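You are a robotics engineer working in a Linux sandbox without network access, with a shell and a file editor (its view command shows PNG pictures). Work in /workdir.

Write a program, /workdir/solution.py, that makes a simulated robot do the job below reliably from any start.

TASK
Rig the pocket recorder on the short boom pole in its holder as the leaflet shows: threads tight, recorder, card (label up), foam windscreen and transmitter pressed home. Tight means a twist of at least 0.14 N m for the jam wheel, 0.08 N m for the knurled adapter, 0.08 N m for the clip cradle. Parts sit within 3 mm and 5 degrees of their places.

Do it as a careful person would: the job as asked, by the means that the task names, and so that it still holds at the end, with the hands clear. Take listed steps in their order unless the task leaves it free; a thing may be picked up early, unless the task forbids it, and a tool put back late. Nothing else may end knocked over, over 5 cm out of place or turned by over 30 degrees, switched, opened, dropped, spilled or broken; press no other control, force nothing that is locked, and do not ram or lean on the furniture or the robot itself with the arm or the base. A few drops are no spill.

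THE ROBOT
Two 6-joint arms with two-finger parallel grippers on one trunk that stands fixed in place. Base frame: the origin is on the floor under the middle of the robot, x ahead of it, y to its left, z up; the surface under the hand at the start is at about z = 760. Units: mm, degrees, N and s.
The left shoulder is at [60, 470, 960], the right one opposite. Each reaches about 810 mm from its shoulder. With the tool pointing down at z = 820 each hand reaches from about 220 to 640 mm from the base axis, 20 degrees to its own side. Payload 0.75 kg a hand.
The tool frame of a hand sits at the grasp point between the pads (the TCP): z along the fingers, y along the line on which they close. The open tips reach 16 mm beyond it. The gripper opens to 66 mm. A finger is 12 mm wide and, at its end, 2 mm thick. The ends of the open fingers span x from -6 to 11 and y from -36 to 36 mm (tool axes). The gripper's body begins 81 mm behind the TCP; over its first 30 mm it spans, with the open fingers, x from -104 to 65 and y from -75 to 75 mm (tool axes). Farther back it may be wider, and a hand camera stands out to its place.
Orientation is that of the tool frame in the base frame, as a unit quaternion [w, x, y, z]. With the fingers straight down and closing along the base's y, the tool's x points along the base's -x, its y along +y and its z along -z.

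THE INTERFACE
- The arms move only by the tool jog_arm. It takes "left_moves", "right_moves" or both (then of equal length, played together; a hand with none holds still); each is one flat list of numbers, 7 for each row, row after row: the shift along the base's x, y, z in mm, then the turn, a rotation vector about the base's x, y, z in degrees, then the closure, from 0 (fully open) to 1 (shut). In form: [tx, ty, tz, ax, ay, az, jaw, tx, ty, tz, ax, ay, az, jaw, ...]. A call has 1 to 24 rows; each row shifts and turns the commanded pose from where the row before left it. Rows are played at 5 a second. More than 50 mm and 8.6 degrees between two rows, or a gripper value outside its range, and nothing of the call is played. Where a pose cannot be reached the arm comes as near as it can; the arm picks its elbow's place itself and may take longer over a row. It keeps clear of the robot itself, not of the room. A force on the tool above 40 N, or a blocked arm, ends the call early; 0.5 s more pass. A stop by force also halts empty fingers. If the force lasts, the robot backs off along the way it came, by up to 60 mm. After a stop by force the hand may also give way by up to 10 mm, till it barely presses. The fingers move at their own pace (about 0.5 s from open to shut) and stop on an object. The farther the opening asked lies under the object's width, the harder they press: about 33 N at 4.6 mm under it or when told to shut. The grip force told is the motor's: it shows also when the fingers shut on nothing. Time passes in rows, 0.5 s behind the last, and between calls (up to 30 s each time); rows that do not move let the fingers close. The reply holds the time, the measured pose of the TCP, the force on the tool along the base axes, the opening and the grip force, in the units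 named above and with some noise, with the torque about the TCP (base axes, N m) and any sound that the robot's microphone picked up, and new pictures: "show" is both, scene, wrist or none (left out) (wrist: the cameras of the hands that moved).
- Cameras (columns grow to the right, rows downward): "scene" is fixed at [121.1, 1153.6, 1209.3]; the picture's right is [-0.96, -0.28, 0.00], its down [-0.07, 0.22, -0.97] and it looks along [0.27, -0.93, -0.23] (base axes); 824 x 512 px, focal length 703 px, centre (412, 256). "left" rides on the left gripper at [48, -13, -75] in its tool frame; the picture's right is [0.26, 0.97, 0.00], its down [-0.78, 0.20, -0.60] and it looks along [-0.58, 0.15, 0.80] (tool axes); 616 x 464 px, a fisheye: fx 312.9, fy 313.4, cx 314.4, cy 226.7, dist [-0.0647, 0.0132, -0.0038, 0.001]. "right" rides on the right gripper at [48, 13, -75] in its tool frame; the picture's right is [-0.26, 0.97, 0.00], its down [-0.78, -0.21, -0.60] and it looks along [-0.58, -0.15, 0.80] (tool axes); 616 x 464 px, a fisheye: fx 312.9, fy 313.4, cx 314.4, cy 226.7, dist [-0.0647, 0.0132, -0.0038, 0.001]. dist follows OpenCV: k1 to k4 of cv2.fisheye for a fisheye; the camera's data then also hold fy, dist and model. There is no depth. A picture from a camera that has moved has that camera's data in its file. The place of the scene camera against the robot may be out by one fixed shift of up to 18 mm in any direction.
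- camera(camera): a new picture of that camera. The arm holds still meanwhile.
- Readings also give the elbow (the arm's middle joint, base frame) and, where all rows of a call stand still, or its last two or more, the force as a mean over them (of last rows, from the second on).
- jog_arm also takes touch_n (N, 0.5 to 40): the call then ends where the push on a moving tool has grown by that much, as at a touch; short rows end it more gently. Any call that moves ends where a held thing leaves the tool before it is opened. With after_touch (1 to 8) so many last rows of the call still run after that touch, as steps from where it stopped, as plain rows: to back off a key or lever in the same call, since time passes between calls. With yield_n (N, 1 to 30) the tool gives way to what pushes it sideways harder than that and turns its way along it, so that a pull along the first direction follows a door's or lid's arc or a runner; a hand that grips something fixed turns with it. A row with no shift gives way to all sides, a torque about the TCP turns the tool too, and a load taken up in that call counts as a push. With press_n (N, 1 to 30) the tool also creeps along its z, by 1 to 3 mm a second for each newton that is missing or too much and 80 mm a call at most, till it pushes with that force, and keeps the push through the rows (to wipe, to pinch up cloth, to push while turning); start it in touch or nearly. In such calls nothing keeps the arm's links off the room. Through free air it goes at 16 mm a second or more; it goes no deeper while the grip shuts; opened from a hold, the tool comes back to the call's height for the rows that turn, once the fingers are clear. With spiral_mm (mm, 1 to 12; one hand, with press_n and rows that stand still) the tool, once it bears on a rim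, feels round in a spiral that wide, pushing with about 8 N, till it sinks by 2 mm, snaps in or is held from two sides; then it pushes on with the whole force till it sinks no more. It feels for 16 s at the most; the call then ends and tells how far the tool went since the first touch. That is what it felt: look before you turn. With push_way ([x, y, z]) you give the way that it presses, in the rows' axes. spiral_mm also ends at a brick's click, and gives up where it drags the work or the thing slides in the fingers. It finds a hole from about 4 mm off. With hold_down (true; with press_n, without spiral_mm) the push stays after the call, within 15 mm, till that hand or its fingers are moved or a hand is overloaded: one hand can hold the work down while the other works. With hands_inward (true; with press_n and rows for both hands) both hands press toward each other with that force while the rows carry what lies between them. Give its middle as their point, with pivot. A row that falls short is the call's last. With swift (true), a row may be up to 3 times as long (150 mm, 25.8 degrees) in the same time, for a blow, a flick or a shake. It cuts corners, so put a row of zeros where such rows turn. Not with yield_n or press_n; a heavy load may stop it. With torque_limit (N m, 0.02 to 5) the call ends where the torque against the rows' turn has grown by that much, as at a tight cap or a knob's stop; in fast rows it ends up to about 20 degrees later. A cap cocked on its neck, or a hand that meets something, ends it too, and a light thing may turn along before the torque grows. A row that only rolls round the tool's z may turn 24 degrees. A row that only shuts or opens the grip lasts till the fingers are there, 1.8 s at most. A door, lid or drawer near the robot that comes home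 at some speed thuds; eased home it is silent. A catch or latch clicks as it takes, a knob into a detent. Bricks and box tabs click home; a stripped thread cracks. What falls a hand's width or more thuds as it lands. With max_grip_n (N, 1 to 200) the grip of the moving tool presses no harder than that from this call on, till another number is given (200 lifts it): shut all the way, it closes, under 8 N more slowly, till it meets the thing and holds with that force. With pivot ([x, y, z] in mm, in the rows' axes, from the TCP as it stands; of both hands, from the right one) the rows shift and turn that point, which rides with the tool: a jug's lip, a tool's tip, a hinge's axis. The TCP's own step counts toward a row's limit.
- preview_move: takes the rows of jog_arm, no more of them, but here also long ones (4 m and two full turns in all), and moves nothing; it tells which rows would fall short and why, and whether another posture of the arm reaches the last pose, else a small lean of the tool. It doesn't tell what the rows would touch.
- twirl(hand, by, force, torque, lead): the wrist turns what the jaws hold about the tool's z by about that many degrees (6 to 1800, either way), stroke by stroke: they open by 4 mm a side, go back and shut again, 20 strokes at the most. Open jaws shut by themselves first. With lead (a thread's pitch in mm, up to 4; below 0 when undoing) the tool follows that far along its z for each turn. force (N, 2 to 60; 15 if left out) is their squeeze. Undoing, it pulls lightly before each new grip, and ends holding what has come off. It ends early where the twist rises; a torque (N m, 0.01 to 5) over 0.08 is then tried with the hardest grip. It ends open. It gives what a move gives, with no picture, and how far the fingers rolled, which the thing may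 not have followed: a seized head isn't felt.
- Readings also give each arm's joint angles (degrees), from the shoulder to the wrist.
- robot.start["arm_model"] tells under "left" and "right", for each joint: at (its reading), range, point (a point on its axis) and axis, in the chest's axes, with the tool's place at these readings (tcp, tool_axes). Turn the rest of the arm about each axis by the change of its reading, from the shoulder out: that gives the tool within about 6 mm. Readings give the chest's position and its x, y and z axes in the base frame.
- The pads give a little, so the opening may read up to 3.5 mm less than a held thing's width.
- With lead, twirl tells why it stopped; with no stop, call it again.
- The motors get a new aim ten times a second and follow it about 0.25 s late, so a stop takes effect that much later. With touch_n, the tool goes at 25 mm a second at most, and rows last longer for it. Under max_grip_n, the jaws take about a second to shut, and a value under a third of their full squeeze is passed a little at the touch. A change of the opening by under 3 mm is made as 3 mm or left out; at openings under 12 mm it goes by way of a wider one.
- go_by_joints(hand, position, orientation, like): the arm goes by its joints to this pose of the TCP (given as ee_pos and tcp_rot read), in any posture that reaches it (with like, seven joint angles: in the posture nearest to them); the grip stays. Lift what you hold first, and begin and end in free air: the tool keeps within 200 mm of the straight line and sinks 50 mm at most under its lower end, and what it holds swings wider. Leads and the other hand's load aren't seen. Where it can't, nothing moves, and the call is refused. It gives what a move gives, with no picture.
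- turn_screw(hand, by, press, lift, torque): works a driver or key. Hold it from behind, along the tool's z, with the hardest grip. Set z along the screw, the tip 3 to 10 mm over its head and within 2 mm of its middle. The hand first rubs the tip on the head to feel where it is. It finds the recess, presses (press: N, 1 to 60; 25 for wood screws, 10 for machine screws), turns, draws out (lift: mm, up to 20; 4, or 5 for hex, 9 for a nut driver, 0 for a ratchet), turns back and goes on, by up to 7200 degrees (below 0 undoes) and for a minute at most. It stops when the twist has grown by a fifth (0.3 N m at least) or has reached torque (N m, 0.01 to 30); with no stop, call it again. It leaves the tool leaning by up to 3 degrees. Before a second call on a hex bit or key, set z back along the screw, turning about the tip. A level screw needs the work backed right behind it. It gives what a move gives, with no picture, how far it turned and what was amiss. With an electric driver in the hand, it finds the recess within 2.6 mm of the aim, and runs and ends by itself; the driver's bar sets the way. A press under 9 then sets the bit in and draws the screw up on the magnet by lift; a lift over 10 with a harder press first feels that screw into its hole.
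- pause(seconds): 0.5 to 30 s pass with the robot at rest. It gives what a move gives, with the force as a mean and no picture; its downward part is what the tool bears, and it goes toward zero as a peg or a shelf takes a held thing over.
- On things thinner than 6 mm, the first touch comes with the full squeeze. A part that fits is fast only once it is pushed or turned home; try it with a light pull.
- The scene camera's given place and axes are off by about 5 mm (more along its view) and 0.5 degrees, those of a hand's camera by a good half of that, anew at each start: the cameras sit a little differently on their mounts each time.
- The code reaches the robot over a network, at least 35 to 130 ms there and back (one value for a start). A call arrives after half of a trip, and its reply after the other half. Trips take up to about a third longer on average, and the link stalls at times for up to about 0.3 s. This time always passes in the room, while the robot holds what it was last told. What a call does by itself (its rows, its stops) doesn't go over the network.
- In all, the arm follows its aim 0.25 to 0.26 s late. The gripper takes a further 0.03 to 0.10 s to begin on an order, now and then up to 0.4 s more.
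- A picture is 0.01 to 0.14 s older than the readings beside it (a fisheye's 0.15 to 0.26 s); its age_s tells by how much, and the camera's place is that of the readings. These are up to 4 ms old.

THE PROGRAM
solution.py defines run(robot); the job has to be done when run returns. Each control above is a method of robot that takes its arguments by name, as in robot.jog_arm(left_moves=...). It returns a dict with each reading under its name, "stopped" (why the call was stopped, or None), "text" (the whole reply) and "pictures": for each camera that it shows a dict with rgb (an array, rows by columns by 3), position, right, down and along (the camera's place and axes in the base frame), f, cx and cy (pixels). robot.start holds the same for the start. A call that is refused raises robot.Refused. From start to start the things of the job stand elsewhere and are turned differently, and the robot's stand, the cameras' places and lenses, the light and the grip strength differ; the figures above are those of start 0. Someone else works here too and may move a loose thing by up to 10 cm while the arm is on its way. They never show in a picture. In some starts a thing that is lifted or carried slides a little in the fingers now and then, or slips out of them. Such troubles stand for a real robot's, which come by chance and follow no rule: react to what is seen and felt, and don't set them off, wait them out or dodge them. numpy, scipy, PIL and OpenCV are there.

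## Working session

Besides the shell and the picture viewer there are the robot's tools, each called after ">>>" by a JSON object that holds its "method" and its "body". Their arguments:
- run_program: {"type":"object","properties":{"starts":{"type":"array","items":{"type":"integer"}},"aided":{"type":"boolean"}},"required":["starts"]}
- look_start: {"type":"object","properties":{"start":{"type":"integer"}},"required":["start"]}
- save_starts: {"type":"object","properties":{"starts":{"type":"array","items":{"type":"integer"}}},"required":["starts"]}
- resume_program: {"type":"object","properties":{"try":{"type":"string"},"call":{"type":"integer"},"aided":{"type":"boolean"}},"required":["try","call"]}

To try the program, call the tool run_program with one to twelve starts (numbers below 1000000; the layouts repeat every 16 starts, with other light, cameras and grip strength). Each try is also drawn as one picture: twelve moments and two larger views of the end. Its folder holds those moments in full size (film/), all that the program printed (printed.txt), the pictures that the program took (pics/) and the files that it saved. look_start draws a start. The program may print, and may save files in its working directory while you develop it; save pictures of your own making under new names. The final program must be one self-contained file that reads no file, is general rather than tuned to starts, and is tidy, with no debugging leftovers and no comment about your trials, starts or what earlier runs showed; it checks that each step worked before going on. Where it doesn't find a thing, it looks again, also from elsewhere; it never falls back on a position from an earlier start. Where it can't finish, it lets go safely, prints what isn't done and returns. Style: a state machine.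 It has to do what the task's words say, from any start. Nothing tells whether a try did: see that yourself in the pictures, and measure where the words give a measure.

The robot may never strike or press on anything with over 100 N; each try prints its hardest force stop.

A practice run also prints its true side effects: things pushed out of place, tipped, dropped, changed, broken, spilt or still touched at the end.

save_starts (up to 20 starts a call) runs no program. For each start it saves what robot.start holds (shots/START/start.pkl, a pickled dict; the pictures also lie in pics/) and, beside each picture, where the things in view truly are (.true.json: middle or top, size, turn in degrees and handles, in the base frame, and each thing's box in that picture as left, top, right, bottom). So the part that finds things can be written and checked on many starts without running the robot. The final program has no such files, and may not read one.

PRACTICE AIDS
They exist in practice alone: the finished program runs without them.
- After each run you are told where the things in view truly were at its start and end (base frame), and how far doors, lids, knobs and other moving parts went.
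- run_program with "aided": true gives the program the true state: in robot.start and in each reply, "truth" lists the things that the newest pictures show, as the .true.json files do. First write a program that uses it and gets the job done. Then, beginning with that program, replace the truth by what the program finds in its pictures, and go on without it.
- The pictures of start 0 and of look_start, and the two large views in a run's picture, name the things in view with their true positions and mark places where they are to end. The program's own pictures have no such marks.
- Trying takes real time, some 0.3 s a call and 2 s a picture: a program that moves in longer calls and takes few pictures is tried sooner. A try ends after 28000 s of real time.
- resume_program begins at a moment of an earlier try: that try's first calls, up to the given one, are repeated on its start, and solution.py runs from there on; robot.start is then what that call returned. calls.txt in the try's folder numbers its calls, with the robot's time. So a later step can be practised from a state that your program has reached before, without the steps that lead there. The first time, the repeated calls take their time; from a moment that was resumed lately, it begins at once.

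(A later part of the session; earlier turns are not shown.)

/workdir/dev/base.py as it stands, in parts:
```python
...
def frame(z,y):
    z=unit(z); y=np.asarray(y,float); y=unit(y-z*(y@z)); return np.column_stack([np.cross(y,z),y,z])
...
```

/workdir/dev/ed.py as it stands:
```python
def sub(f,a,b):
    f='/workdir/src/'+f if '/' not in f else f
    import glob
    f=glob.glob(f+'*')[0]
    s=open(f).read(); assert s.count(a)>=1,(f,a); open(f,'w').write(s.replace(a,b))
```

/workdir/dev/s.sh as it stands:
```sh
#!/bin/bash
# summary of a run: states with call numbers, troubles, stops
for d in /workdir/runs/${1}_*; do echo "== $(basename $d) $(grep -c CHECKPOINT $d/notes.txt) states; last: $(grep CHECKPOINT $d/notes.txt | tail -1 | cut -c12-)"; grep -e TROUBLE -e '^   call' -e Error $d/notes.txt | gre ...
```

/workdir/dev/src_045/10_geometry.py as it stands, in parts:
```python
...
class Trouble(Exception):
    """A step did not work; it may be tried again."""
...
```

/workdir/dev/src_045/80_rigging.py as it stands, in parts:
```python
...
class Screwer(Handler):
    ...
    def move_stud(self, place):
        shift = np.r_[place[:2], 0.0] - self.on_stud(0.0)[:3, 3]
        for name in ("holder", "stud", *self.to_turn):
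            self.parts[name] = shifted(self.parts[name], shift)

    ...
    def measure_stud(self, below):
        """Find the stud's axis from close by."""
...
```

```bash
cd /workdir/src; cat 85_pressing.py
```

```text
# ----------------------------------------------------------------------------------------------------------------------
# The push fits
# ----------------------------------------------------------------------------------------------------------------------
class Port:
    """Where a part sits on its host, how far it goes in along its -z, the push that starts it, and the hardest push
    that the host stands without being held."""

    def __init__(self, host, home, depth, touch, force):
        self.host, self.home, self.depth, self.touch, self.force = host, home, depth, touch, force


PORTS = {"recorder": Port("cradle", pose((0.0, 9.8, CRADLE_FLOOR + 1.2)), 17.8, 2.0, 28.0),
         "card": Port("recorder", pose(SLOT - 23.5 * EX, np.column_stack([EY, EZ, EX])), 23.5, 1.5, 10.0),
         "foam": Port("recorder", pose((0.0, 56.0, 15.0), np.column_stack([-EX, EZ, EY])), 25.0, 2.5, 11.0),
         "transmitter": Port("recorder", pose(JACK + (0.0, 13.8, 0.8), np.column_stack([EX, EZ, -EY])), 13.8, 3.0, 5.0)}
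# What is tried each time that a part stands at the rim of its port: a share of the starting push, and circles to rub in.
FEELING = ((0.0, ()), (0.3, ()), (1.0, ()), (1.0, (1.2,)), (1.0, (1.2, 2.4)), (1.4, (1.2,)), (1.4, ()))
FINGER_ENDS = corners((-0.8, 8.8), (-1.8, 1.8), (14.8,))


class Rigger(Screwer):
    def __init__(self, robot):
        super().__init__(robot)
        self.fitted, self.snapped, self.pressed, self.pops = set(), set(), set(), 0

    def heard(self, sound):
        return sum(hand.sounds.count(sound) for hand in self.hands.values())

    def home(self, name):
        return self.parts[PORTS[name].host] @ PORTS[name].home

    def aimed(self, hand, out, offset=(0.0, 0.0)):
        """The tool frame that holds the load so far out of its home."""
        return self.home(hand.load) @ pose((*offset, out)) @ inverse(hand.seat)

    def standing(self, name, frame):
        """How far a part stands out of its home, and how far beside the way there."""
        place = (inverse(self.home(name)) @ frame)[:3, 3]
        return place[2], norm(place[:2])

    def guided(self, hand):
        """A narrow port decides where the load runs; steering against that would only jam it."""
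        return (inverse(self.home(hand.load)) @ hand.part)[:2, 3] * (0.7 if hand.load in ("card", "transmitter") else 0.0)

    def sight(self, hand, carried=False):
        """Look at the load, and in the same picture at the recorder if that is where the load goes."""
        picture, name = self.inspect(hand, carried), hand.load
        if PORTS[name].host == "recorder":
            seen = picture.tool @ inverse(hand.tool)
            covers = self.covers("recorder", "holder", "stud") + [(SHAPES[name], picture.tool @ hand.seat)]
            fit = Fit([picture], SHAPES["recorder"], seen @ self.parts["recorder"], loose(1.2, 0.2), (8, 6, 4, 3, 2, 2),
                      covers)
            note('sight', step_to(seen @ self.parts["recorder"], fit.frame), round(fit.quality, 2), round(fit.seen, 2))
            if fit.quality > 0.4 and fit.seen > 0.08:
                self.parts["recorder"] = inverse(seen) @ fit.frame

    def feel_in(self, hand, offset, doubt):
        """Move the load on toward its port, and feel round for the mouth where it meets the rim. True once it is in."""
        name, port, point, way = hand.load, PORTS[hand.load], hand.seat[:3, 3], -self.home(hand.load)[:3, 2]
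        stands, out = 0, self.standing(name, hand.part)[0]
        while stands < len(FEELING):
            share, circles = FEELING[stands]
            force = share * port.touch * (out < port.depth + doubt)
            if out > port.depth - 2.0:
                hand.plunge(self.aimed(hand, min(out - 1.0, port.depth - 0.5), offset), point, way, circles, force)
            else:
                hand.push(self.aimed(hand, 0.0, self.guided(hand)), point, way, force, min(port.depth - out, 3.5))
            rel(self, hand, 'enter %g %g' % (force, len(circles)))
            before, (out, beside) = out, self.standing(name, hand.part)
            stands += before - out < 0.6
            if out < port.depth - 4.0:
                self.inspect(hand)
                out, beside = self.standing(name, hand.part)
                if out < port.depth - 3.0:
                    return beside < 4.0
                stands += 1
        return False

    def enter(self, hand):
        """Bring the load into the mouth of its port."""
        depth, way = PORTS[hand.load].depth, -self.home(hand.load)[:3, 2]
        self.travel(hand, hand.calibration.joints(self.aimed(hand, depth + 22.0)))
        self.sight(hand, carried=True)
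        for attempt in range(4):
            offset = self.random.normal(0.0, 0.4 * attempt, 2)
            hand.slide(self.aimed(hand, depth + 12.0), 4.0)
            self.sight(hand)
            hand.settle(self.aimed(hand, depth + 7.0), hand.seat[:3, 3], way, across=0.6, tries=4)
            self.sight(hand)
            hand.settle(self.aimed(hand, depth + 3.5, offset), hand.seat[:3, 3], way, across=0.4, tries=4)
            rel(self, hand, 'near')
            if self.feel_in(hand, offset, 3.0 + 1.5 * attempt):
                return
            hand.relax()
            hand.slide(shifted(hand.tool, (self.standing(hand.load, hand.part)[0] - depth - 12.0) * way), 4.0, free=False)
        raise Trouble("the %s did not go into its place" % hand.load)

    def insert(self, name):
        """Fetch a part and start it in its port."""
        if name not in self.fitted:
            self.snapped.discard(name)
            way = [self.home(name) @ pose(out * EZ) for out in (PORTS[name].depth + 22.0, PORTS[name].depth, 0.0)]
            self.enter(self.fetch(name, np.array([way]), (PORTS[name].host, "cradle"))[0])

    def line_up(self, hand):
        """Lower the recorder to the cradle's floor so that it misses the lip at the tail."""
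        for _ in range(4):
            hand.settle(self.aimed(hand, 5.0), hand.seat[:3, 3], across=0.6)
            for _ in range(2):
                hand.plunge(self.aimed(hand, 1.0), hand.seat[:3, 3], -EZ)
                rel(self, hand, 'lined')
            if abs((inverse(self.home("recorder")) @ hand.part)[1, 3]) < 1.0:
                break

    def press(self, hand):
        """Push the load on, harder where it stands, till it snaps, leaves its way or stands the hardest push."""
        name, port, way = hand.load, PORTS[hand.load], -self.home(hand.load)[:3, 2]
        force, snaps, offset = 0.5 * port.touch, self.heard("snap"), self.guided(hand)
        out, beside = self.standing(name, hand.part)
        while force <= port.force and out > -4.0 and beside < 5.0 and self.heard("snap") == snaps:
            hand.push(self.aimed(hand, 0.0, offset), hand.seat[:3, 3], way, force, np.clip(out, 1.0, 3.0))
            rel(self, hand, 'press %g' % force)
            before, (out, beside) = out, self.standing(name, hand.part)
            force += max(1.0, port.force / 10.0) * (before - out < 0.7)

    def touch(self, hand, name, way):
        """Set the shut finger tips on the outer end of a fitted part. Gives their place and the point that touches."""
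        azimuth, lean, spin = corners(np.arange(0, 360, 15), np.arange(30, 91, 10), np.arange(0, 360, 45)).T
        turns = tool_turns(azimuth, lean, spin)
        turns = turns[turns[:, :, 2] @ way > 0.55]
        leads = np.exp(way @ turns @ FINGER_ENDS.T)
        tips = leads @ FINGER_ENDS / leads.sum(axis=1, keepdims=True)

        def tools():
            end = apply(self.parts[name], solid_points(name)[:, 2].max() * EZ)
            return pose(end - (turns @ tips[..., None])[..., 0], turns)

        steps = np.stack([shifted(tools(), -back * way) for back in (30.0, -5.0)], axis=1)
        ease = self.ease(hand, steps, 0.0, self.boxes(name)) + 1.5 * turns[:, :, 2] @ way
        best = ease.argmax()
        if not np.isfinite(ease[best]):
            raise Trouble("the %s hand does not reach the %s" % (hand.side, name))
        note('touch', hand.side, turns[best][:, 2], turns[best][:, 0], ease[best])
        self.out.add(hand.side)
        self.go(hand, hand.calibration.joints(steps[best, 0]), 0.0)
        self.refit(name, [hand.look()], 1.5, 2.0)
        goal, tip = tools()[best], tips[best]
        hand.slide(shifted(goal, -8.0 * way), 5.0)
        hand.settle(shifted(goal, -4.0 * way), tip, way, across=1.0, angle=3.0)
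        for _ in range(2):
            hand.plunge(goal, tip, way, force=1.0)
            note('touched', hand.miss(goal, tip), hand.force)
        return goal, tip

    def press_between(self):
        """Push the transmitter with the left finger tips while the right ones hold the rig against that at its nose."""
        left, right, way = self.hands["left"], self.hands["right"], -self.home("transmitter")[:3, 2]
        snaps = self.heard("snap")
        nose, tail = self.touch(right, "foam", -way), self.touch(left, "transmitter", way)
        hardest, force = min(24.0, left.strongest(tail[1], way), right.strongest(nose[1], way) + 4.0), 2.0
        while force < hardest and self.heard("snap") == snaps and not (left.stopped or right.stopped):
            force = min(force + 2.5, hardest)
            right.push(*nose, -way, force - 4.0, 1.0)
            left.push(*tail, way, force, 1.0)
            note('between', CALLS[0], round(force, 1), right.miss(*nose)[:3], right.force, left.miss(*tail)[:3], left.force)
            if max(norm(right.miss(*nose)[:3]), norm(left.miss(*tail)[:3])) > 14.0:
                break
        for force in np.arange(force - 7.0, 0.0, -5.0):
            for hand, contact, sense in ((left, tail, 1.0), (right, nose, -1.0)):
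                hand.push(*contact, sense * way, force, 0.0)
        left.relax()
        right.relax()
        left.slide(shifted(left.tool, -30.0 * way))
        right.slide(shifted(right.tool, 30.0 * way))

    def measure_recorder(self):
        """Look at the recorder in its cradle and at the stud below it, and take the cradle's turn from it."""
        frame, pictures = self.parts["recorder"], []
        for _ in range(2):
            pictures = self.views(apply(frame, middle_of("recorder")), 160.0, 2, pictures, elevation=50.0,
                                  without=("cradle", *PORTS))
            covers = [(SHAPES[name], frame @ PORTS[name].home) for name in self.fitted - {"recorder"}]
            fit = self.fit_near(pictures, SHAPES["recorder"], frame, loose((2.0, 2.0, 3.0), (1.5, 1.5, 4.0)), covers)
            if fit.quality > 0.25:
                for name in self.fitted - {"recorder"}:
                    self.parts[name] = fit.frame @ inverse(frame) @ self.parts[name]
                self.parts["recorder"] = fit.frame
                self.parts["cradle"] = self.on_stud(THREADS["cradle"].home, yaw_of(fit.frame))
                stack = self.fit_stack(pictures, ("wheel", "adapter"), self.covers("holder", "stud", "wheel", "adapter"))
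                if stack.quality > 0.3:
                    self.move_stud(stack.frame[:3, 3])
                note('recorder', step_to(self.home("recorder"), fit.frame), round(yaw_of(fit.frame), 1), round(fit.quality, 2), 'stack', stack.frame[:2, 3], round(stack.quality, 2))
                return
        self.fitted.discard("recorder")
        raise Lost("the recorder was not seen in the cradle")

    def measure_fit(self, name):
        """Look at a part in its port, and tell how far it is from its home."""
        self.measure_recorder()
        if name == "recorder":
            out, beside = self.standing(name, self.parts[name])
            return max(out, 0.4 * beside)
        frame, pictures = self.home(name) @ pose(max(0.0, self.standing(name, self.parts[name])[0]) * EZ), []
        for _ in range(2):
            pictures = self.views(apply(frame, 28.0 * EZ if name == "card" else middle_of(name)), 150.0, 2, pictures,
                                  elevation=50.0, without=("cradle", "recorder", name))
            fit = max((Fit(pictures, SHAPES[name], frame @ pose(out * EZ), loose((1.5, 1.5, 3.0), 1.5),
                           (14, 10, 7, 5, 3, 2, 2), [(SHAPES["recorder"], self.parts["recorder"])])
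                       for out in (0.0, -5.0, 5.0, 10.0)), key=lambda fit: fit.quality)
            note('fit', name, step_to(self.home(name), fit.frame), round(fit.quality, 2))
            if fit.quality > 0.25:
                self.parts[name] = fit.frame
                return self.standing(name, fit.frame)[0]
        self.fitted.discard(name)
        raise Lost("the %s was not seen in its place" % name)

    def is_home(self, name, pressed_twice):
        """A part is home if it has snapped and looks so; without the snap only after two pushes, and if it is very near."""
        return self.measure_fit(name) < (2.5 if name in self.snapped else 1.2 if pressed_twice else -np.inf)

    def press_home(self, name):
        """Press a started part home, taking hold of it anew if need be, and see that it is there."""
        if name in self.pressed:
            return
        (hand, grip), snaps, again = self.holds[name], self.heard("snap"), name in self.fitted
        if hand.load or not self.is_home(name, False):
            if not hand.load and name != "transmitter":
                self.fitted.discard(name)
                self.take(hand, name, grip, WIDTHS[name])
            if hand.load:
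                if name == "recorder":
                    self.line_up(hand)
                self.press(hand)
                self.release(hand)
            self.fitted.add(name)
            if name == "transmitter" and self.heard("snap") == snaps:
                self.press_between()
            if self.heard("snap") > snaps:
                self.snapped.add(name)
            if not self.is_home(name, again):
                raise Trouble("the %s is not home" % name)
        self.pressed.add(name)
        if name == "recorder":
            self.pops = self.heard("pop")

    def keep_tight(self, always):
        """A push on one part may have undone the recorder's clip or the cradle's thread: see to that."""
        out, beside = self.standing("recorder", self.parts["recorder"])
        if self.heard("pop") > self.pops or out > 2.5 or beside > 5.0:
            self.pressed.discard("recorder")
            self.snapped.discard("recorder")
            raise Lost("the recorder has come loose")
        if always or self.cradle_to_turn() > 2.0:
            self.crank(("cradle", *self.fitted))
            self.measure_recorder()
            if self.cradle_to_turn() > 4.0:
                raise Trouble("the cradle is not at its stop")
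```

```bash
cd /workdir/dev; cat > e.py <<'EOF'
from ed import sub
sub('80', '''        """Find the stud's axis from close by."""''', '''        """Find the stud's axis from close by. False if the stud is not seen."""''')
sub('80', '''                return self.move_stud(fit.frame[:3, 3])
        raise Trouble("the stud was not seen")
''', '''                self.move_stud(fit.frame[:3, 3])
                return True
        return False
''')
sub('80', '''        self.measure_stud(below)
''', '''        if not self.measure_stud(below) and name not in self.upset:
            raise Trouble("the stud was not seen")
''')
EOF
python e.py; python build.py rec.py x.py; cat build.py final.py; cat x.py | head -120
```

```text
import glob,sys,base64,zlib
parts=[open(f).read() for f in sorted(glob.glob('/workdir/src/*.py'))]
for f in sys.argv[1:]:
    if ':' in f:
        run,call=f.split(':'); d=glob.glob(f'/workdir/runs/{run}*')[0]
        parts.append('RESUMED_AT=%s\nSTATE=%r'%(call,base64.b64encode(zlib.compress(open(f'{d}/state_{call}.pkl','rb').read())).decode()))
    else: parts.append(open(f).read())
open('/workdir/solution.py','w').write('\n\n\n'.join(p.strip('\n') for p in parts)+'\n')
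import glob,re,ast,builtins
text='\n\n\n'.join(open(f).read().strip('\n') for f in sorted(glob.glob('/workdir/src/*.py')))+'\n'
lines=[l for l in text.split('\n') if not re.match(r'\s*(note|sh|rel|TW\.append|enter_state)\(',l) and not re.match(r'\s*if .*: note\(',l)]
text='\n'.join(lines); tree=ast.parse(text)
open('/workdir/solution.py','w').write(text)
loads=[n.id for n in ast.walk(tree) if isinstance(n,ast.Name) and isinstance(n.ctx,ast.Load)]+[n.attr for n in ast.walk(tree) if isinstance(n,ast.Attribute) and isinstance(n.ctx,ast.Load)]
defs=set(dir(builtins))
for n in ast.walk(tree):
    if isinstance(n,(ast.FunctionDef,ast.ClassDef)):
        defs.add(n.name)
        if n.name not in loads and n.name not in('run','__init__'): print('unused',n.name)
    if isinstance(n,ast.FunctionDef):
        own={m.id for m in ast.walk(n) if isinstance(m,ast.Name) and isinstance(m.ctx,ast.Load)}
        for m in ast.walk(n):
            v=m.id if isinstance(m,ast.Name) and isinstance(m.ctx,ast.Store) else m.arg if isinstance(m,ast.arg) else None
            if v and v not in own and v not in('_','self'): print('unused local',n.name,v)
    if isinstance(n,ast.Name) and isinstance(n.ctx,ast.Store):
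        defs.add(n.id)
        if n.id not in loads and n.id!='_': print('unused name',n.id)
    if isinstance(n,ast.Attribute) and isinstance(n.ctx,ast.Store) and n.attr not in loads: print('unused attr',n.attr)
    if isinstance(n,ast.arg): defs.add(n.arg)
    if isinstance(n,ast.ExceptHandler): defs.add(n.name)
    if isinstance(n,(ast.Import,ast.ImportFrom)):
        for a in n.names:
            defs.add(a.asname or a.name)
            if (a.asname or a.name) not in loads: print('unused import',a.name)
print('undefined',{n.id for n in ast.walk(tree) if isinstance(n,ast.Name)}-defs)
print(len(lines),'lines; longest',max(map(len,lines)),'; over 125:',sum(len(l)>125 for l in lines))
def tr(robot, name, cam='right'):
    r = robot.camera(camera=cam)
    for t in r['truth']:
        if t['name'] in [NAMES.get(n, n) for n in name.split()]:
            note('   TRUE', t['name'], t['centre'], t['yaw'], t['tilt'])


NAMES = {'wheel': 'jam wheel', 'adapter': 'knurled adapter', 'cradle': 'clip cradle', 'recorder': 'pocket recorder', 'card': 'recorder card',
         'foam': 'foam windscreen', 'transmitter': 'plug-in transmitter', 'pole': 'short boom pole'}


def sh(h, tag):
    note(tag, 'c', CALLS[0], 'part', (h.tool @ h.seat)[:3, 3], 'tilt %.1f' % tilt_of(h.tool @ h.seat), 'yaw %.1f' % yaw_of(h.tool @ h.seat), 'F', h.force, 'spin %.2f' % (h.moment @ h.tool[:3, 2]), 'Mz %.2f' % h.moment[2], 'gap', h.gap)


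def rel(B, h, tag):
    note(tag, CALLS[0], step_to(B.home(h.load), h.part), 'F', h.force, h.gap)
```

>>> {"method": "run_program", "body": {"starts": [32,41,42,43,44,45,46,47], "aided": true}}

```text
start 32: the program ran to its end; ended at 1963 s after 1257 calls; force stops 0; side effects: none; picture: runs/049_start32/film.png
truly, at the start (base frame, mm): jam wheel middle [437.0, -171.0, 776.0], turned -14.0 degrees; knurled adapter middle [365.0, 81.0, 780.0], turned -100.0 degrees; clip cradle middle [408.0, 174.0, 790.0], turned -81.0 degrees; pocket recorder middle [422.0, -29.0, 786.0], turned -19.0 degrees; recorder card middle [388.0, -380.0, 789.0], turned -90.0 degrees; foam windscreen middle [538.0, -400.0, 792.0], turned -90.0 degrees; plug-in transmitter middle [375.0, -260.0, 779.0], turned -90.0 degrees; short boom pole middle [538.0, 57.0, 821.0], turned 180.0 degrees; work board middle [463.0, -100.0, 773.0], turned -90.0 degrees; fur windscreen middle [670.0, -181.0, 812.0], turned 12.0 degrees; card flap middle [772.0, -223.0, 836.0], turned to 0.9 degrees (shut 0.0, open 140.0); audio recorder middle [759.0, -212.0, 801.0], turned 12.0 degrees; leaflet middle [723.0, 184.0, 893.0], turned -88.0 degrees; lock wheel middle [776.0, -161.0, 800.0], turned to 0.0 degrees (shut 0.0, open 180.0); recorder cradle middle [783.0, -206.0, 800.0], turned 12.0 degrees
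truly, at the end (base frame, mm): jam wheel middle [539.0, -100.0, 861.0], turned 60.0 degrees; knurled adapter middle [539.0, -100.0, 878.0], turned 179.0 degrees; clip cradle middle [539.0, -97.0, 902.0], turned 180.0 degrees; pocket recorder middle [539.0, -108.0, 918.0], turned 179.0 degrees; recorder card middle [520.0, -131.0, 919.0], turned 90.0 degrees; foam windscreen middle [538.0, -188.0, 918.0], turned 179.0 degrees; plug-in transmitter middle [540.0, -40.0, 922.0], turned 179.0 degrees; rail clamp middle [670.0, -630.0, 798.0], slid to -0.0 (shut -35.0, open 135.0)
truly, parts that move: card flap turns from 0 (shut) to 140 (open) degrees: 0.9 at the start, 0.9 to 0.9 on the way, 0.9 at the end; lock wheel turns from 0 (shut) to 180 (open) degrees: 0 at the start, 0 to 0 on the way, 0 at the end; rail clamp slides from -35 (shut) to 135 (open) mm: -0 at the start, -0 to -0 on the way, -0 at the end; red wing screw turns from 0 (shut) to 120 (open) degrees: 0 at the start, 0 to 0 on the way, 0 at the end; clapper stick turns from 0 (shut) to 45 (open) degrees: 0 at the start, 0 to 0 on the way, 0 at the end; cable tie strap turns from 0 (shut) to 80 (open) degrees: -0 at the start, -0 to -0 on the way, -0 at the end; desk stand clutch turns from 0 (shut) to 120 (open) degrees: 0 at the start, 0 to 0 on the way, 0 at the end; record key slides from 0 (shut) to 1 (open) mm: -0 at the start, -0 to -0 on the way, -0 at the end
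start the adapter: the adapter has slid in the fingers
set in the recorder: the recorder slipped out of the fingers
The recorder is rigged.

start 41: the program ran to its end; ended at 1431 s after 953 calls; force stops 0; side effects: none; picture: runs/049_start41/film.png
truly, at the start (base frame, mm): jam wheel middle [324.0, -268.0, 776.0], turned 143.0 degrees; knurled adapter middle [305.0, -195.0, 780.0], turned 99.0 degrees; clip cradle middle [312.0, 143.0, 791.0], turned -40.0 degrees; pocket recorder middle [398.0, -386.0, 786.0], turned 71.0 degrees; recorder card middle [288.0, -480.0, 789.0], turned -90.0 degrees; foam windscreen middle [438.0, -500.0, 792.0], turned -90.0 degrees; plug-in transmitter middle [275.0, -360.0, 779.0], turned -90.0 degrees; short boom pole middle [438.0, -42.0, 821.0], turned -180.0 degrees; work board middle [363.0, -200.0, 773.0], turned -90.0 degrees; leaflet middle [630.0, 75.0, 893.0], turned -90.0 degrees; fur windscreen middle [565.0, -288.0, 812.0], turned 10.0 degrees; level rocker middle [638.0, -322.0, 837.0], turned to -0.0 degrees (shut 0.0, open 8.0)
truly, at the end (base frame, mm): jam wheel middle [442.0, -199.0, 861.0], turned 19.0 degrees; knurled adapter middle [442.0, -199.0, 878.0], turned 139.0 degrees; clip cradle middle [442.0, -196.0, 902.0], turned -180.0 degrees; pocket recorder middle [442.0, -207.0, 918.0], turned -180.0 degrees; recorder card middle [424.0, -231.0, 919.0], turned 90.0 degrees; foam windscreen middle [442.0, -288.0, 918.0], turned -180.0 degrees; plug-in transmitter middle [442.0, -139.0, 922.0], turned -180.0 degrees; rail clamp middle [570.0, -730.0, 798.0], slid to -0.0 (shut -35.0, open 135.0); clapperboard middle [620.0, 461.0, 770.0], turned -83.0 degrees; fur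 windscreen middle [565.0, -288.0, 812.0], turned 10.0 degrees; level rocker middle [638.0, -322.0, 837.0], turned to -0.0 degrees (shut 0.0, open 8.0); record key middle [660.0, -345.0, 821.0], slid to -0.0 (shut 0.0, open 1.0); work board middle [364.0, -200.0, 773.0], turned -90.0 degrees
truly, parts that move: level rocker turns from 0 (shut) to 8 (open) degrees: -0 at the start, -0 to -0 on the way, -0 at the end; rail clamp slides from -35 (shut) to 135 (open) mm: -0 at the start, -0 to -0 on the way, -0 at the end; record key slides from 0 (shut) to 1 (open) mm: -0 at the start, -0 to -0 on the way, -0 at the end; card flap turns from 0 (shut) to 140 (open) degrees: 0.9 at the start, 0.9 to 0.9 on the way, 0.9 at the end; big lock collar turns from 0 (shut) to 120 (open) degrees: 0 at the start, 0 to 0 on the way, 0 at the end; small lock collar turns from 0 (shut) to 120 (open) degrees: 0 at the start, 0 to 0 on the way, 0 at the end; cable tie strap turns from 0 (shut) to 80 (open) degrees: -0 at the start, -0 to -0 on the way, -0 at the end; play key slides from 0 (shut) to 1 (open) mm: -0 at the start, -0 to -0 on the way, -0 at the end
The recorder is rigged.

start 42: the program ran to its end; ended at 1405 s after 960 calls; force stops 1, the hardest at 40 N; side effects: none; picture: runs/049_start42/film.png
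truly, at the start (base frame, mm): jam wheel middle [312.0, -226.0, 776.0], turned -165.0 degrees; knurled adapter middle [267.0, -158.0, 780.0], turned 52.0 degrees; clip cradle middle [338.0, 187.0, 791.0], turned 3.0 degrees; pocket recorder middle [373.0, -333.0, 786.0], turned -9.0 degrees; recorder card middle [288.0, -430.0, 789.0], turned -90.0 degrees; foam windscreen middle [438.0, -450.0, 792.0], turned -90.0 degrees; plug-in transmitter middle [275.0, -310.0, 779.0], turned -90.0 degrees; short boom pole middle [438.0, 7.0, 821.0], turned 180.0 degrees; work board middle [363.0, -150.0, 773.0], turned -90.0 degrees; leaflet middle [625.0, 139.0, 893.0], turned -89.0 degrees; fur windscreen middle [565.0, -225.0, 812.0], turned 11.0 degrees; level rocker middle [639.0, -258.0, 837.0], turned to -0.0 degrees (shut 0.0, open 8.0); card flap middle [666.0, -269.0, 836.0], turned to 0.9 degrees (shut 0.0, open 140.0); record key middle [661.0, -281.0, 821.0], slid to -0.0 (shut 0.0, open 1.0)
truly, at the end (base frame, mm): jam wheel middle [439.0, -150.0, 861.0], turned 62.0 degrees; knurled adapter middle [439.0, -150.0, 878.0], turned -170.0 degrees; clip cradle middle [440.0, -148.0, 902.0], turned 166.0 degrees; pocket recorder middle [437.0, -159.0, 918.0], turned 165.0 degrees; recorder card middle [413.0, -176.0, 919.0], turned 75.0 degrees; foam windscreen middle [417.0, -236.0, 918.0], turned 165.0 degrees; plug-in transmitter middle [455.0, -93.0, 922.0], turned 165.0 degrees; rail clamp middle [570.0, -680.0, 798.0], slid to -0.0 (shut -35.0, open 135.0); clapperboard middle [609.0, 525.0, 770.0], turned -82.0 degrees
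truly, parts that move: level rocker turns from 0 (shut) to 8 (open) degrees: -0 at the start, -0 to -0 on the way, -0 at the end; card flap turns from 0 (shut) to 140 (open) degrees: 0.9 at the start, 0.9 to 0.9 on the way, 0.9 at the end; record key slides from 0 (shut) to 1 (open) mm: -0 at the start, -0 to -0 on the way, -0 at the end; rail clamp slides from -35 (shut) to 135 (open) mm: -0 at the start, -0 to -0 on the way, -0 at the end; big lock collar turns from 0 (shut) to 120 (open) degrees: 0 at the start, 0 to 0 on the way, 0 at the end; small lock collar turns from 0 (shut) to 120 (open) degrees: 0 at the start, 0 to 0 on the way, 0 at the end; cable tie strap turns from 0 (shut) to 80 (open) degrees: -0 at the start, -0 to -0 on the way, -0 at the end; lock wheel turns from 0 (shut) to 180 (open) degrees: 0 at the start, 0 to 0 on the way, 0 at the end
start the adapter: the adapter is no longer where it was
The recorder is rigged.

start 43: the program ran to its end; ended at 1408 s after 920 calls; force stops 0; side effects: none; picture: runs/049_start43/film.png
truly, at the start (base frame, mm): jam wheel middle [293.0, -74.0, 776.0], turned -134.0 degrees; knurled adapter middle [325.0, -160.0, 780.0], turned -6.0 degrees; clip cradle middle [284.0, 64.0, 790.0], turned -56.0 degrees; pocket recorder middle [380.0, -333.0, 786.0], turned -177.0 degrees; recorder card middle [288.0, -480.0, 789.0], turned -90.0 degrees; foam windscreen middle [438.0, -500.0, 792.0], turned -90.0 degrees; plug-in transmitter middle [275.0, -360.0, 779.0], turned -90.0 degrees; clapperboard middle [600.0, 476.0, 770.0], turned -81.0 degrees; work board middle [363.0, -200.0, 773.0], turned -90.0 degrees; fur windscreen middle [572.0, -275.0, 812.0], turned 12.0 degrees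; card flap middle [674.0, -316.0, 836.0], turned to 0.9 degrees (shut 0.0, open 140.0); clapper stick middle [708.0, 493.0, 769.0], turned to 0.0 degrees (shut 0.0, open 45.0); audio recorder middle [661.0, -306.0, 801.0], turned 12.0 degrees; lock wheel middle [678.0, -254.0, 800.0], turned to 0.0 degrees (shut 0.0, open 180.0); recorder cradle middle [685.0, -300.0, 800.0], turned 13.0 degrees
truly, at the end (base frame, mm): jam wheel middle [439.0, -200.0, 861.0], turned -32.0 degrees; knurled adapter middle [439.0, -200.0, 878.0], turned -174.0 degrees; clip cradle middle [439.0, -198.0, 902.0], turned 180.0 degrees; pocket recorder middle [439.0, -209.0, 918.0], turned 179.0 degrees; recorder card middle [419.0, -232.0, 919.0], turned 89.0 degrees; foam windscreen middle [437.0, -289.0, 918.0], turned 179.0 degrees; plug-in transmitter middle [440.0, -141.0, 922.0], turned 179.0 degrees; rail clamp middle [570.0, -730.0, 798.0], slid to -0.0 (shut -35.0, open 135.0); clapperboard middle [600.0, 476.0, 770.0], turned -81.0 degrees; fur windscreen middle [572.0, -275.0, 812.0], turned 12.0 degrees; work board middle [363.0, -200.0, 773.0], turned -90.0 degrees; level rocker middle [646.0, -307.0, 837.0], turned to -0.0 degrees (shut 0.0, open 8.0)
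truly, parts that move: card flap turns from 0 (shut) to 140 (open) degrees: 0.9 at the start, 0.9 to 0.9 on the way, 0.9 at the end; clapper stick turns from 0 (shut) to 45 (open) degrees: 0 at the start, 0 to 0 on the way, 0 at the end; lock wheel turns from 0 (shut) to 180 (open) degrees: 0 at the start, 0 to 0 on the way, 0 at the end; rail clamp slides from -35 (shut) to 135 (open) mm: -0 at the start, -0 to -0 on the way, -0 at the end; red wing screw turns from 0 (shut) to 120 (open) degrees: 0 at the start, 0 to 0 on the way, 0 at the end; big lock collar turns from 0 (shut) to 120 (open) degrees: 0 at the start, 0 to 0 on the way, 0 at the end; small lock collar turns from 0 (shut) to 120 (open) degrees: 0 at the start, 0 to 0 on the way, 0 at the end; cable tie strap turns from 0 (shut) to 80 (open) degrees: -0 at the start, -0 to -0 on the way, -0 at the end
The recorder is rigged.

start 44: the program ran to its end; ended at 1540 s after 990 calls; force stops 0; side effects: none; picture: runs/049_start44/film.png
truly, at the start (base frame, mm): jam wheel middle [363.0, -15.0, 776.0], turned 65.0 degrees; knurled adapter middle [400.0, -200.0, 780.0], turned -104.0 degrees; clip cradle middle [359.0, 91.0, 791.0], turned 55.0 degrees; pocket recorder middle [332.0, -249.0, 786.0], turned -8.0 degrees; recorder card middle [338.0, -480.0, 789.0], turned -90.0 degrees; foam windscreen middle [488.0, -500.0, 792.0], turned -90.0 degrees; plug-in transmitter middle [325.0, -360.0, 779.0], turned -90.0 degrees; short boom pole middle [488.0, -43.0, 821.0], turned 180.0 degrees; work board middle [413.0, -200.0, 773.0], turned -90.0 degrees; fur windscreen middle [625.0, -252.0, 812.0], turned 11.0 degrees; leaflet middle [681.0, 112.0, 893.0], turned -89.0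 degrees; level rocker middle [699.0, -285.0, 837.0], turned to -0.0 degrees (shut 0.0, open 8.0)
truly, at the end (base frame, mm): jam wheel middle [489.0, -200.0, 861.0], turned -26.0 degrees; knurled adapter middle [489.0, -200.0, 878.0], turned 164.0 degrees; clip cradle middle [489.0, -198.0, 902.0], turned 180.0 degrees; pocket recorder middle [489.0, -209.0, 918.0], turned 179.0 degrees; recorder card middle [470.0, -232.0, 919.0], turned 89.0 degrees; foam windscreen middle [488.0, -289.0, 918.0], turned 179.0 degrees; plug-in transmitter middle [489.0, -141.0, 922.0], turned 179.0 degrees; rail clamp middle [620.0, -730.0, 798.0], slid to -0.0 (shut -35.0, open 135.0); clapperboard middle [661.0, 498.0, 770.0], turned -82.0 degrees
truly, parts that move: level rocker turns from 0 (shut) to 8 (open) degrees: -0 at the start, -0 to -0 on the way, -0 at the end; rail clamp slides from -35 (shut) to 135 (open) mm: -0 at the start, -0 to -0 on the way, -0 at the end; big lock collar turns from 0 (shut) to 120 (open) degrees: 0 at the start, 0 to 0 on the way, 0 at the end; small lock collar turns from 0 (shut) to 120 (open) degrees: 0 at the start, 0 to 0 on the way, 0 at the end; cable tie strap turns from 0 (shut) to 80 (open) degrees: -0 at the start, -0 to -0 on the way, -0 at the end; lock wheel turns from 0 (shut) to 180 (open) degrees: 0 at the start, 0 to 0 on the way, 0 at the end; red wing screw turns from 0 (shut) to 120 (open) degrees: 0 at the start, 0 to 0 on the way, 0 at the end; record key slides from 0 (shut) to 1 (open) mm: -0 at the start, -0 to -0 on the way, -0 at the end
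The recorder is rigged.

start 45: the program ran to its end; ended at 1385 s after 923 calls; force stops 0; side effects: none; picture: runs/049_start45/film.png
truly, at the start (base frame, mm): jam wheel middle [305.0, 82.0, 776.0], turned 114.0 degrees; knurled adapter middle [329.0, -155.0, 780.0], turned 38.0 degrees; clip cradle middle [299.0, 224.0, 791.0], turned 101.0 degrees; pocket recorder middle [384.0, -534.0, 786.0], turned -73.0 degrees; recorder card middle [288.0, -430.0, 789.0], turned -90.0 degrees; foam windscreen middle [438.0, -450.0, 792.0], turned -90.0 degrees; plug-in transmitter middle [275.0, -310.0, 779.0], turned -90.0 degrees; short boom pole middle [438.0, 7.0, 821.0], turned 180.0 degrees; work board middle [363.0, -150.0, 773.0], turned -90.0 degrees; leaflet middle [641.0, 124.0, 893.0], turned -88.0 degrees; fur windscreen middle [592.0, -241.0, 812.0], turned 12.0 degrees; card flap middle [694.0, -282.0, 836.0], turned to 0.9 degrees (shut 0.0, open 140.0); record key middle [689.0, -294.0, 821.0], slid to -0.0 (shut 0.0, open 1.0); audio recorder middle [681.0, -271.0, 801.0], turned 12.0 degrees
truly, at the end (base frame, mm): jam wheel middle [439.0, -150.0, 861.0], turned 14.0 degrees; knurled adapter middle [439.0, -150.0, 878.0], turned -136.0 degrees; clip cradle middle [439.0, -147.0, 902.0], turned -180.0 degrees; pocket recorder middle [439.0, -158.0, 918.0], turned -180.0 degrees; recorder card middle [421.0, -182.0, 919.0], turned 91.0 degrees; foam windscreen middle [440.0, -239.0, 918.0], turned -180.0 degrees; plug-in transmitter middle [439.0, -90.0, 922.0], turned -180.0 degrees; rail clamp middle [570.0, -680.0, 798.0], slid to -0.0 (shut -35.0, open 135.0); clapperboard middle [615.0, 510.0, 770.0], turned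 -81.0 degrees
truly, parts that move: card flap turns from 0 (shut) to 140 (open) degrees: 0.9 at the start, 0.9 to 0.9 on the way, 0.9 at the end; record key slides from 0 (shut) to 1 (open) mm: -0 at the start, -0 to -0 on the way, -0 at the end; rail clamp slides from -35 (shut) to 135 (open) mm: -0 at the start, -0 to -0 on the way, -0 at the end; clapper stick turns from 0 (shut) to 45 (open) degrees: 0 at the start, 0 to 0 on the way, 0 at the end; big lock collar turns from 0 (shut) to 120 (open) degrees: 0 at the start, 0 to 0 on the way, 0 at the end; small lock collar turns from 0 (shut) to 120 (open) degrees: 0 at the start, 0 to 0 on the way, 0 at the end; cable tie strap turns from 0 (shut) to 80 (open) degrees: -0 at the start, -0 to -0 on the way, -0 at the end; play key slides from 0 (shut) to 1 (open) mm: -0 at the start, -0 to -0 on the way, -0 at the end
The recorder is rigged.

start 46: the program ran to its end; ended at 1690 s after 1139 calls; force stops 0; side effects: none; picture: runs/049_start46/film.png
truly, at the start (base frame, mm): jam wheel middle [326.0, 4.0, 776.0], turned -43.0 degrees; knurled adapter middle [478.0, -138.0, 780.0], turned 137.0 degrees; clip cradle middle [352.0, 209.0, 791.0], turned 108.0 degrees; pocket recorder middle [358.0, -99.0, 786.0], turned -139.0 degrees; recorder card middle [338.0, -330.0, 789.0], turned -90.0 degrees; foam windscreen middle [488.0, -350.0, 792.0], turned -90.0 degrees; plug-in transmitter middle [325.0, -210.0, 779.0], turned -90.0 degrees; work board middle [413.0, -50.0, 773.0], turned -90.0 degrees; short boom pole middle [488.0, 108.0, 821.0], turned -180.0 degrees; fur windscreen middle [644.0, -126.0, 812.0], turned 13.0 degrees; card flap middle [747.0, -167.0, 836.0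], turned to 0.9 degrees (shut 0.0, open 140.0); audio recorder middle [733.0, -156.0, 801.0], turned 13.0 degrees
truly, at the end (base frame, mm): jam wheel middle [489.0, -50.0, 861.0], turned -118.0 degrees; knurled adapter middle [489.0, -50.0, 878.0], turned 48.0 degrees; clip cradle middle [490.0, -48.0, 902.0], turned 166.0 degrees; pocket recorder middle [487.0, -58.0, 918.0], turned 165.0 degrees; recorder card middle [464.0, -77.0, 919.0], turned 76.0 degrees; foam windscreen middle [467.0, -136.0, 918.0], turned 165.0 degrees; plug-in transmitter middle [504.0, 8.0, 922.0], turned 165.0 degrees; rail clamp middle [620.0, -580.0, 798.0], slid to -0.0 (shut -35.0, open 135.0); desk stand clutch middle [660.0, -810.0, 886.0], turned to 0.0 degrees (shut 0.0, open 120.0)
truly, parts that move: card flap turns from 0 (shut) to 140 (open) degrees: 0.9 at the start, 0.9 to 0.9 on the way, 0.9 at the end; rail clamp slides from -35 (shut) to 135 (open) mm: -0 at the start, -0 to -0 on the way, -0 at the end; desk stand clutch turns from 0 (shut) to 120 (open) degrees: 0 at the start, 0 to 0 on the way, 0 at the end; desk stand column slides from 0 (shut) to 65 (open) mm: -0 at the start, -0 to -0 on the way, -0 at the end; cable tie strap turns from 0 (shut) to 80 (open) degrees: -0 at the start, -0 to -0 on the way, -0 at the end; lock wheel turns from 0 (shut) to 180 (open) degrees: 0 at the start, 0 to 0 on the way, 0 at the end; red wing screw turns from 0 (shut) to 120 (open) degrees: 0 at the start, 0 to 0 on the way, 0 at the end; level rocker turns from 0 (shut) to 8 (open) degrees: -0 at the start, -0 to -0 on the way, -0 at the end
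set in the transmitter: the transmitter is no longer where it was
The recorder is rigged.

start 47: the program ran to its end; ended at 1512 s after 972 calls; force stops 0; side effects: none; picture: runs/049_start47/film.png
truly, at the start (base frame, mm): jam wheel middle [330.0, -239.0, 776.0], turned -105.0 degrees; knurled adapter middle [251.0, -115.0, 780.0], turned 70.0 degrees; clip cradle middle [292.0, 65.0, 790.0], turned -109.0 degrees; pocket recorder middle [406.0, -345.0, 786.0], turned -38.0 degrees; recorder card middle [288.0, -480.0, 789.0], turned -90.0 degrees; foam windscreen middle [438.0, -500.0, 792.0], turned -90.0 degrees; plug-in transmitter middle [275.0, -360.0, 779.0], turned -90.0 degrees; short boom pole middle [438.0, -43.0, 821.0], turned 180.0 degrees; work board middle [363.0, -200.0, 773.0], turned -90.0 degrees; leaflet middle [622.0, 124.0, 893.0], turned -89.0 degrees; fur windscreen middle [564.0, -240.0, 812.0], turned 11.0 degrees; level rocker middle [639.0, -273.0, 837.0], turned to -0.0 degrees (shut 0.0, open 8.0); card flap middle [666.0, -283.0, 836.0], turned to 0.9 degrees (shut 0.0, open 140.0); record key middle [661.0, -295.0, 821.0], slid to -0.0 (shut 0.0, open 1.0); play key middle [660.0, -296.0, 801.0], slid to -0.0 (shut 0.0, open 1.0); audio recorder middle [653.0, -272.0, 801.0], turned 11.0 degrees
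truly, at the end (base frame, mm): jam wheel middle [439.0, -200.0, 861.0], turned 148.0 degrees; knurled adapter middle [439.0, -200.0, 878.0], turned 171.0 degrees; clip cradle middle [439.0, -197.0, 902.0], turned -180.0 degrees; pocket recorder middle [439.0, -208.0, 918.0], turned -180.0 degrees; recorder card middle [421.0, -232.0, 919.0], turned 90.0 degrees; foam windscreen middle [439.0, -289.0, 918.0], turned -180.0 degrees; plug-in transmitter middle [439.0, -140.0, 922.0], turned 180.0 degrees; rail clamp middle [570.0, -730.0, 798.0], slid to -0.0 (shut -35.0, open 135.0); clapperboard middle [604.0, 510.0, 770.0], turned -82.0 degrees; work board middle [363.0, -200.0, 773.0], turned -90.0 degrees
truly, parts that move: level rocker turns from 0 (shut) to 8 (open) degrees: -0 at the start, -0 to -0 on the way, -0 at the end; card flap turns from 0 (shut) to 140 (open) degrees: 0.9 at the start, 0.9 to 0.9 on the way, 0.9 at the end; record key slides from 0 (shut) to 1 (open) mm: -0 at the start, -0 to -0 on the way, -0 at the end; play key slides from 0 (shut) to 1 (open) mm: -0 at the start, -0 to -0 on the way, -0 at the end; clapper stick turns from 0 (shut) to 45 (open) degrees: 0 at the start, 0 to 0 on the way, 0 at the end; rail clamp slides from -35 (shut) to 135 (open) mm: -0 at the start, -0 to -0 on the way, -0 at the end; big lock collar turns from 0 (shut) to 120 (open) degrees: 0 at the start, 0 to 0 on the way, 0 at the end; small lock collar turns from 0 (shut) to 120 (open) degrees: 0 at the start, 0 to 0 on the way, 0 at the end
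The recorder is rigged.
```

```bash
cd /workdir/dev; ./s.sh 049
```

```text
== 049_start32 19 states; last: 1231 leave the rig tight t=1924
TROUBLE 309 start the adapter the adapter has slid in the fingers 
   call 812 jog_arm stopped in row 5 (right hand): the held thing left the tool
TROUBLE 813 set in the recorder the recorder slipped out of the fingers 
== 049_start41 17 states; last: 911 leave the rig tight t=1361
== 049_start42 18 states; last: 936 leave the rig tight t=1372
TROUBLE 228 start the adapter the adapter is no longer where it was 
   call 291 jog_arm stopped in row 3 (right hand): the force on the tool passed its limit at 40 N 
== 049_start43 17 states; last: 895 leave the rig tight t=1370
== 049_start44 17 states; last: 968 leave the rig tight t=1508
== 049_start45 17 states; last: 898 leave the rig tight t=1346
== 049_start46 18 states; last: 1114 leave the rig tight t=1649
TROUBLE 946 set in the transmitter the transmitter is no longer where it was 
== 049_start47 17 states; last: 946 leave the rig tight t=1471
```

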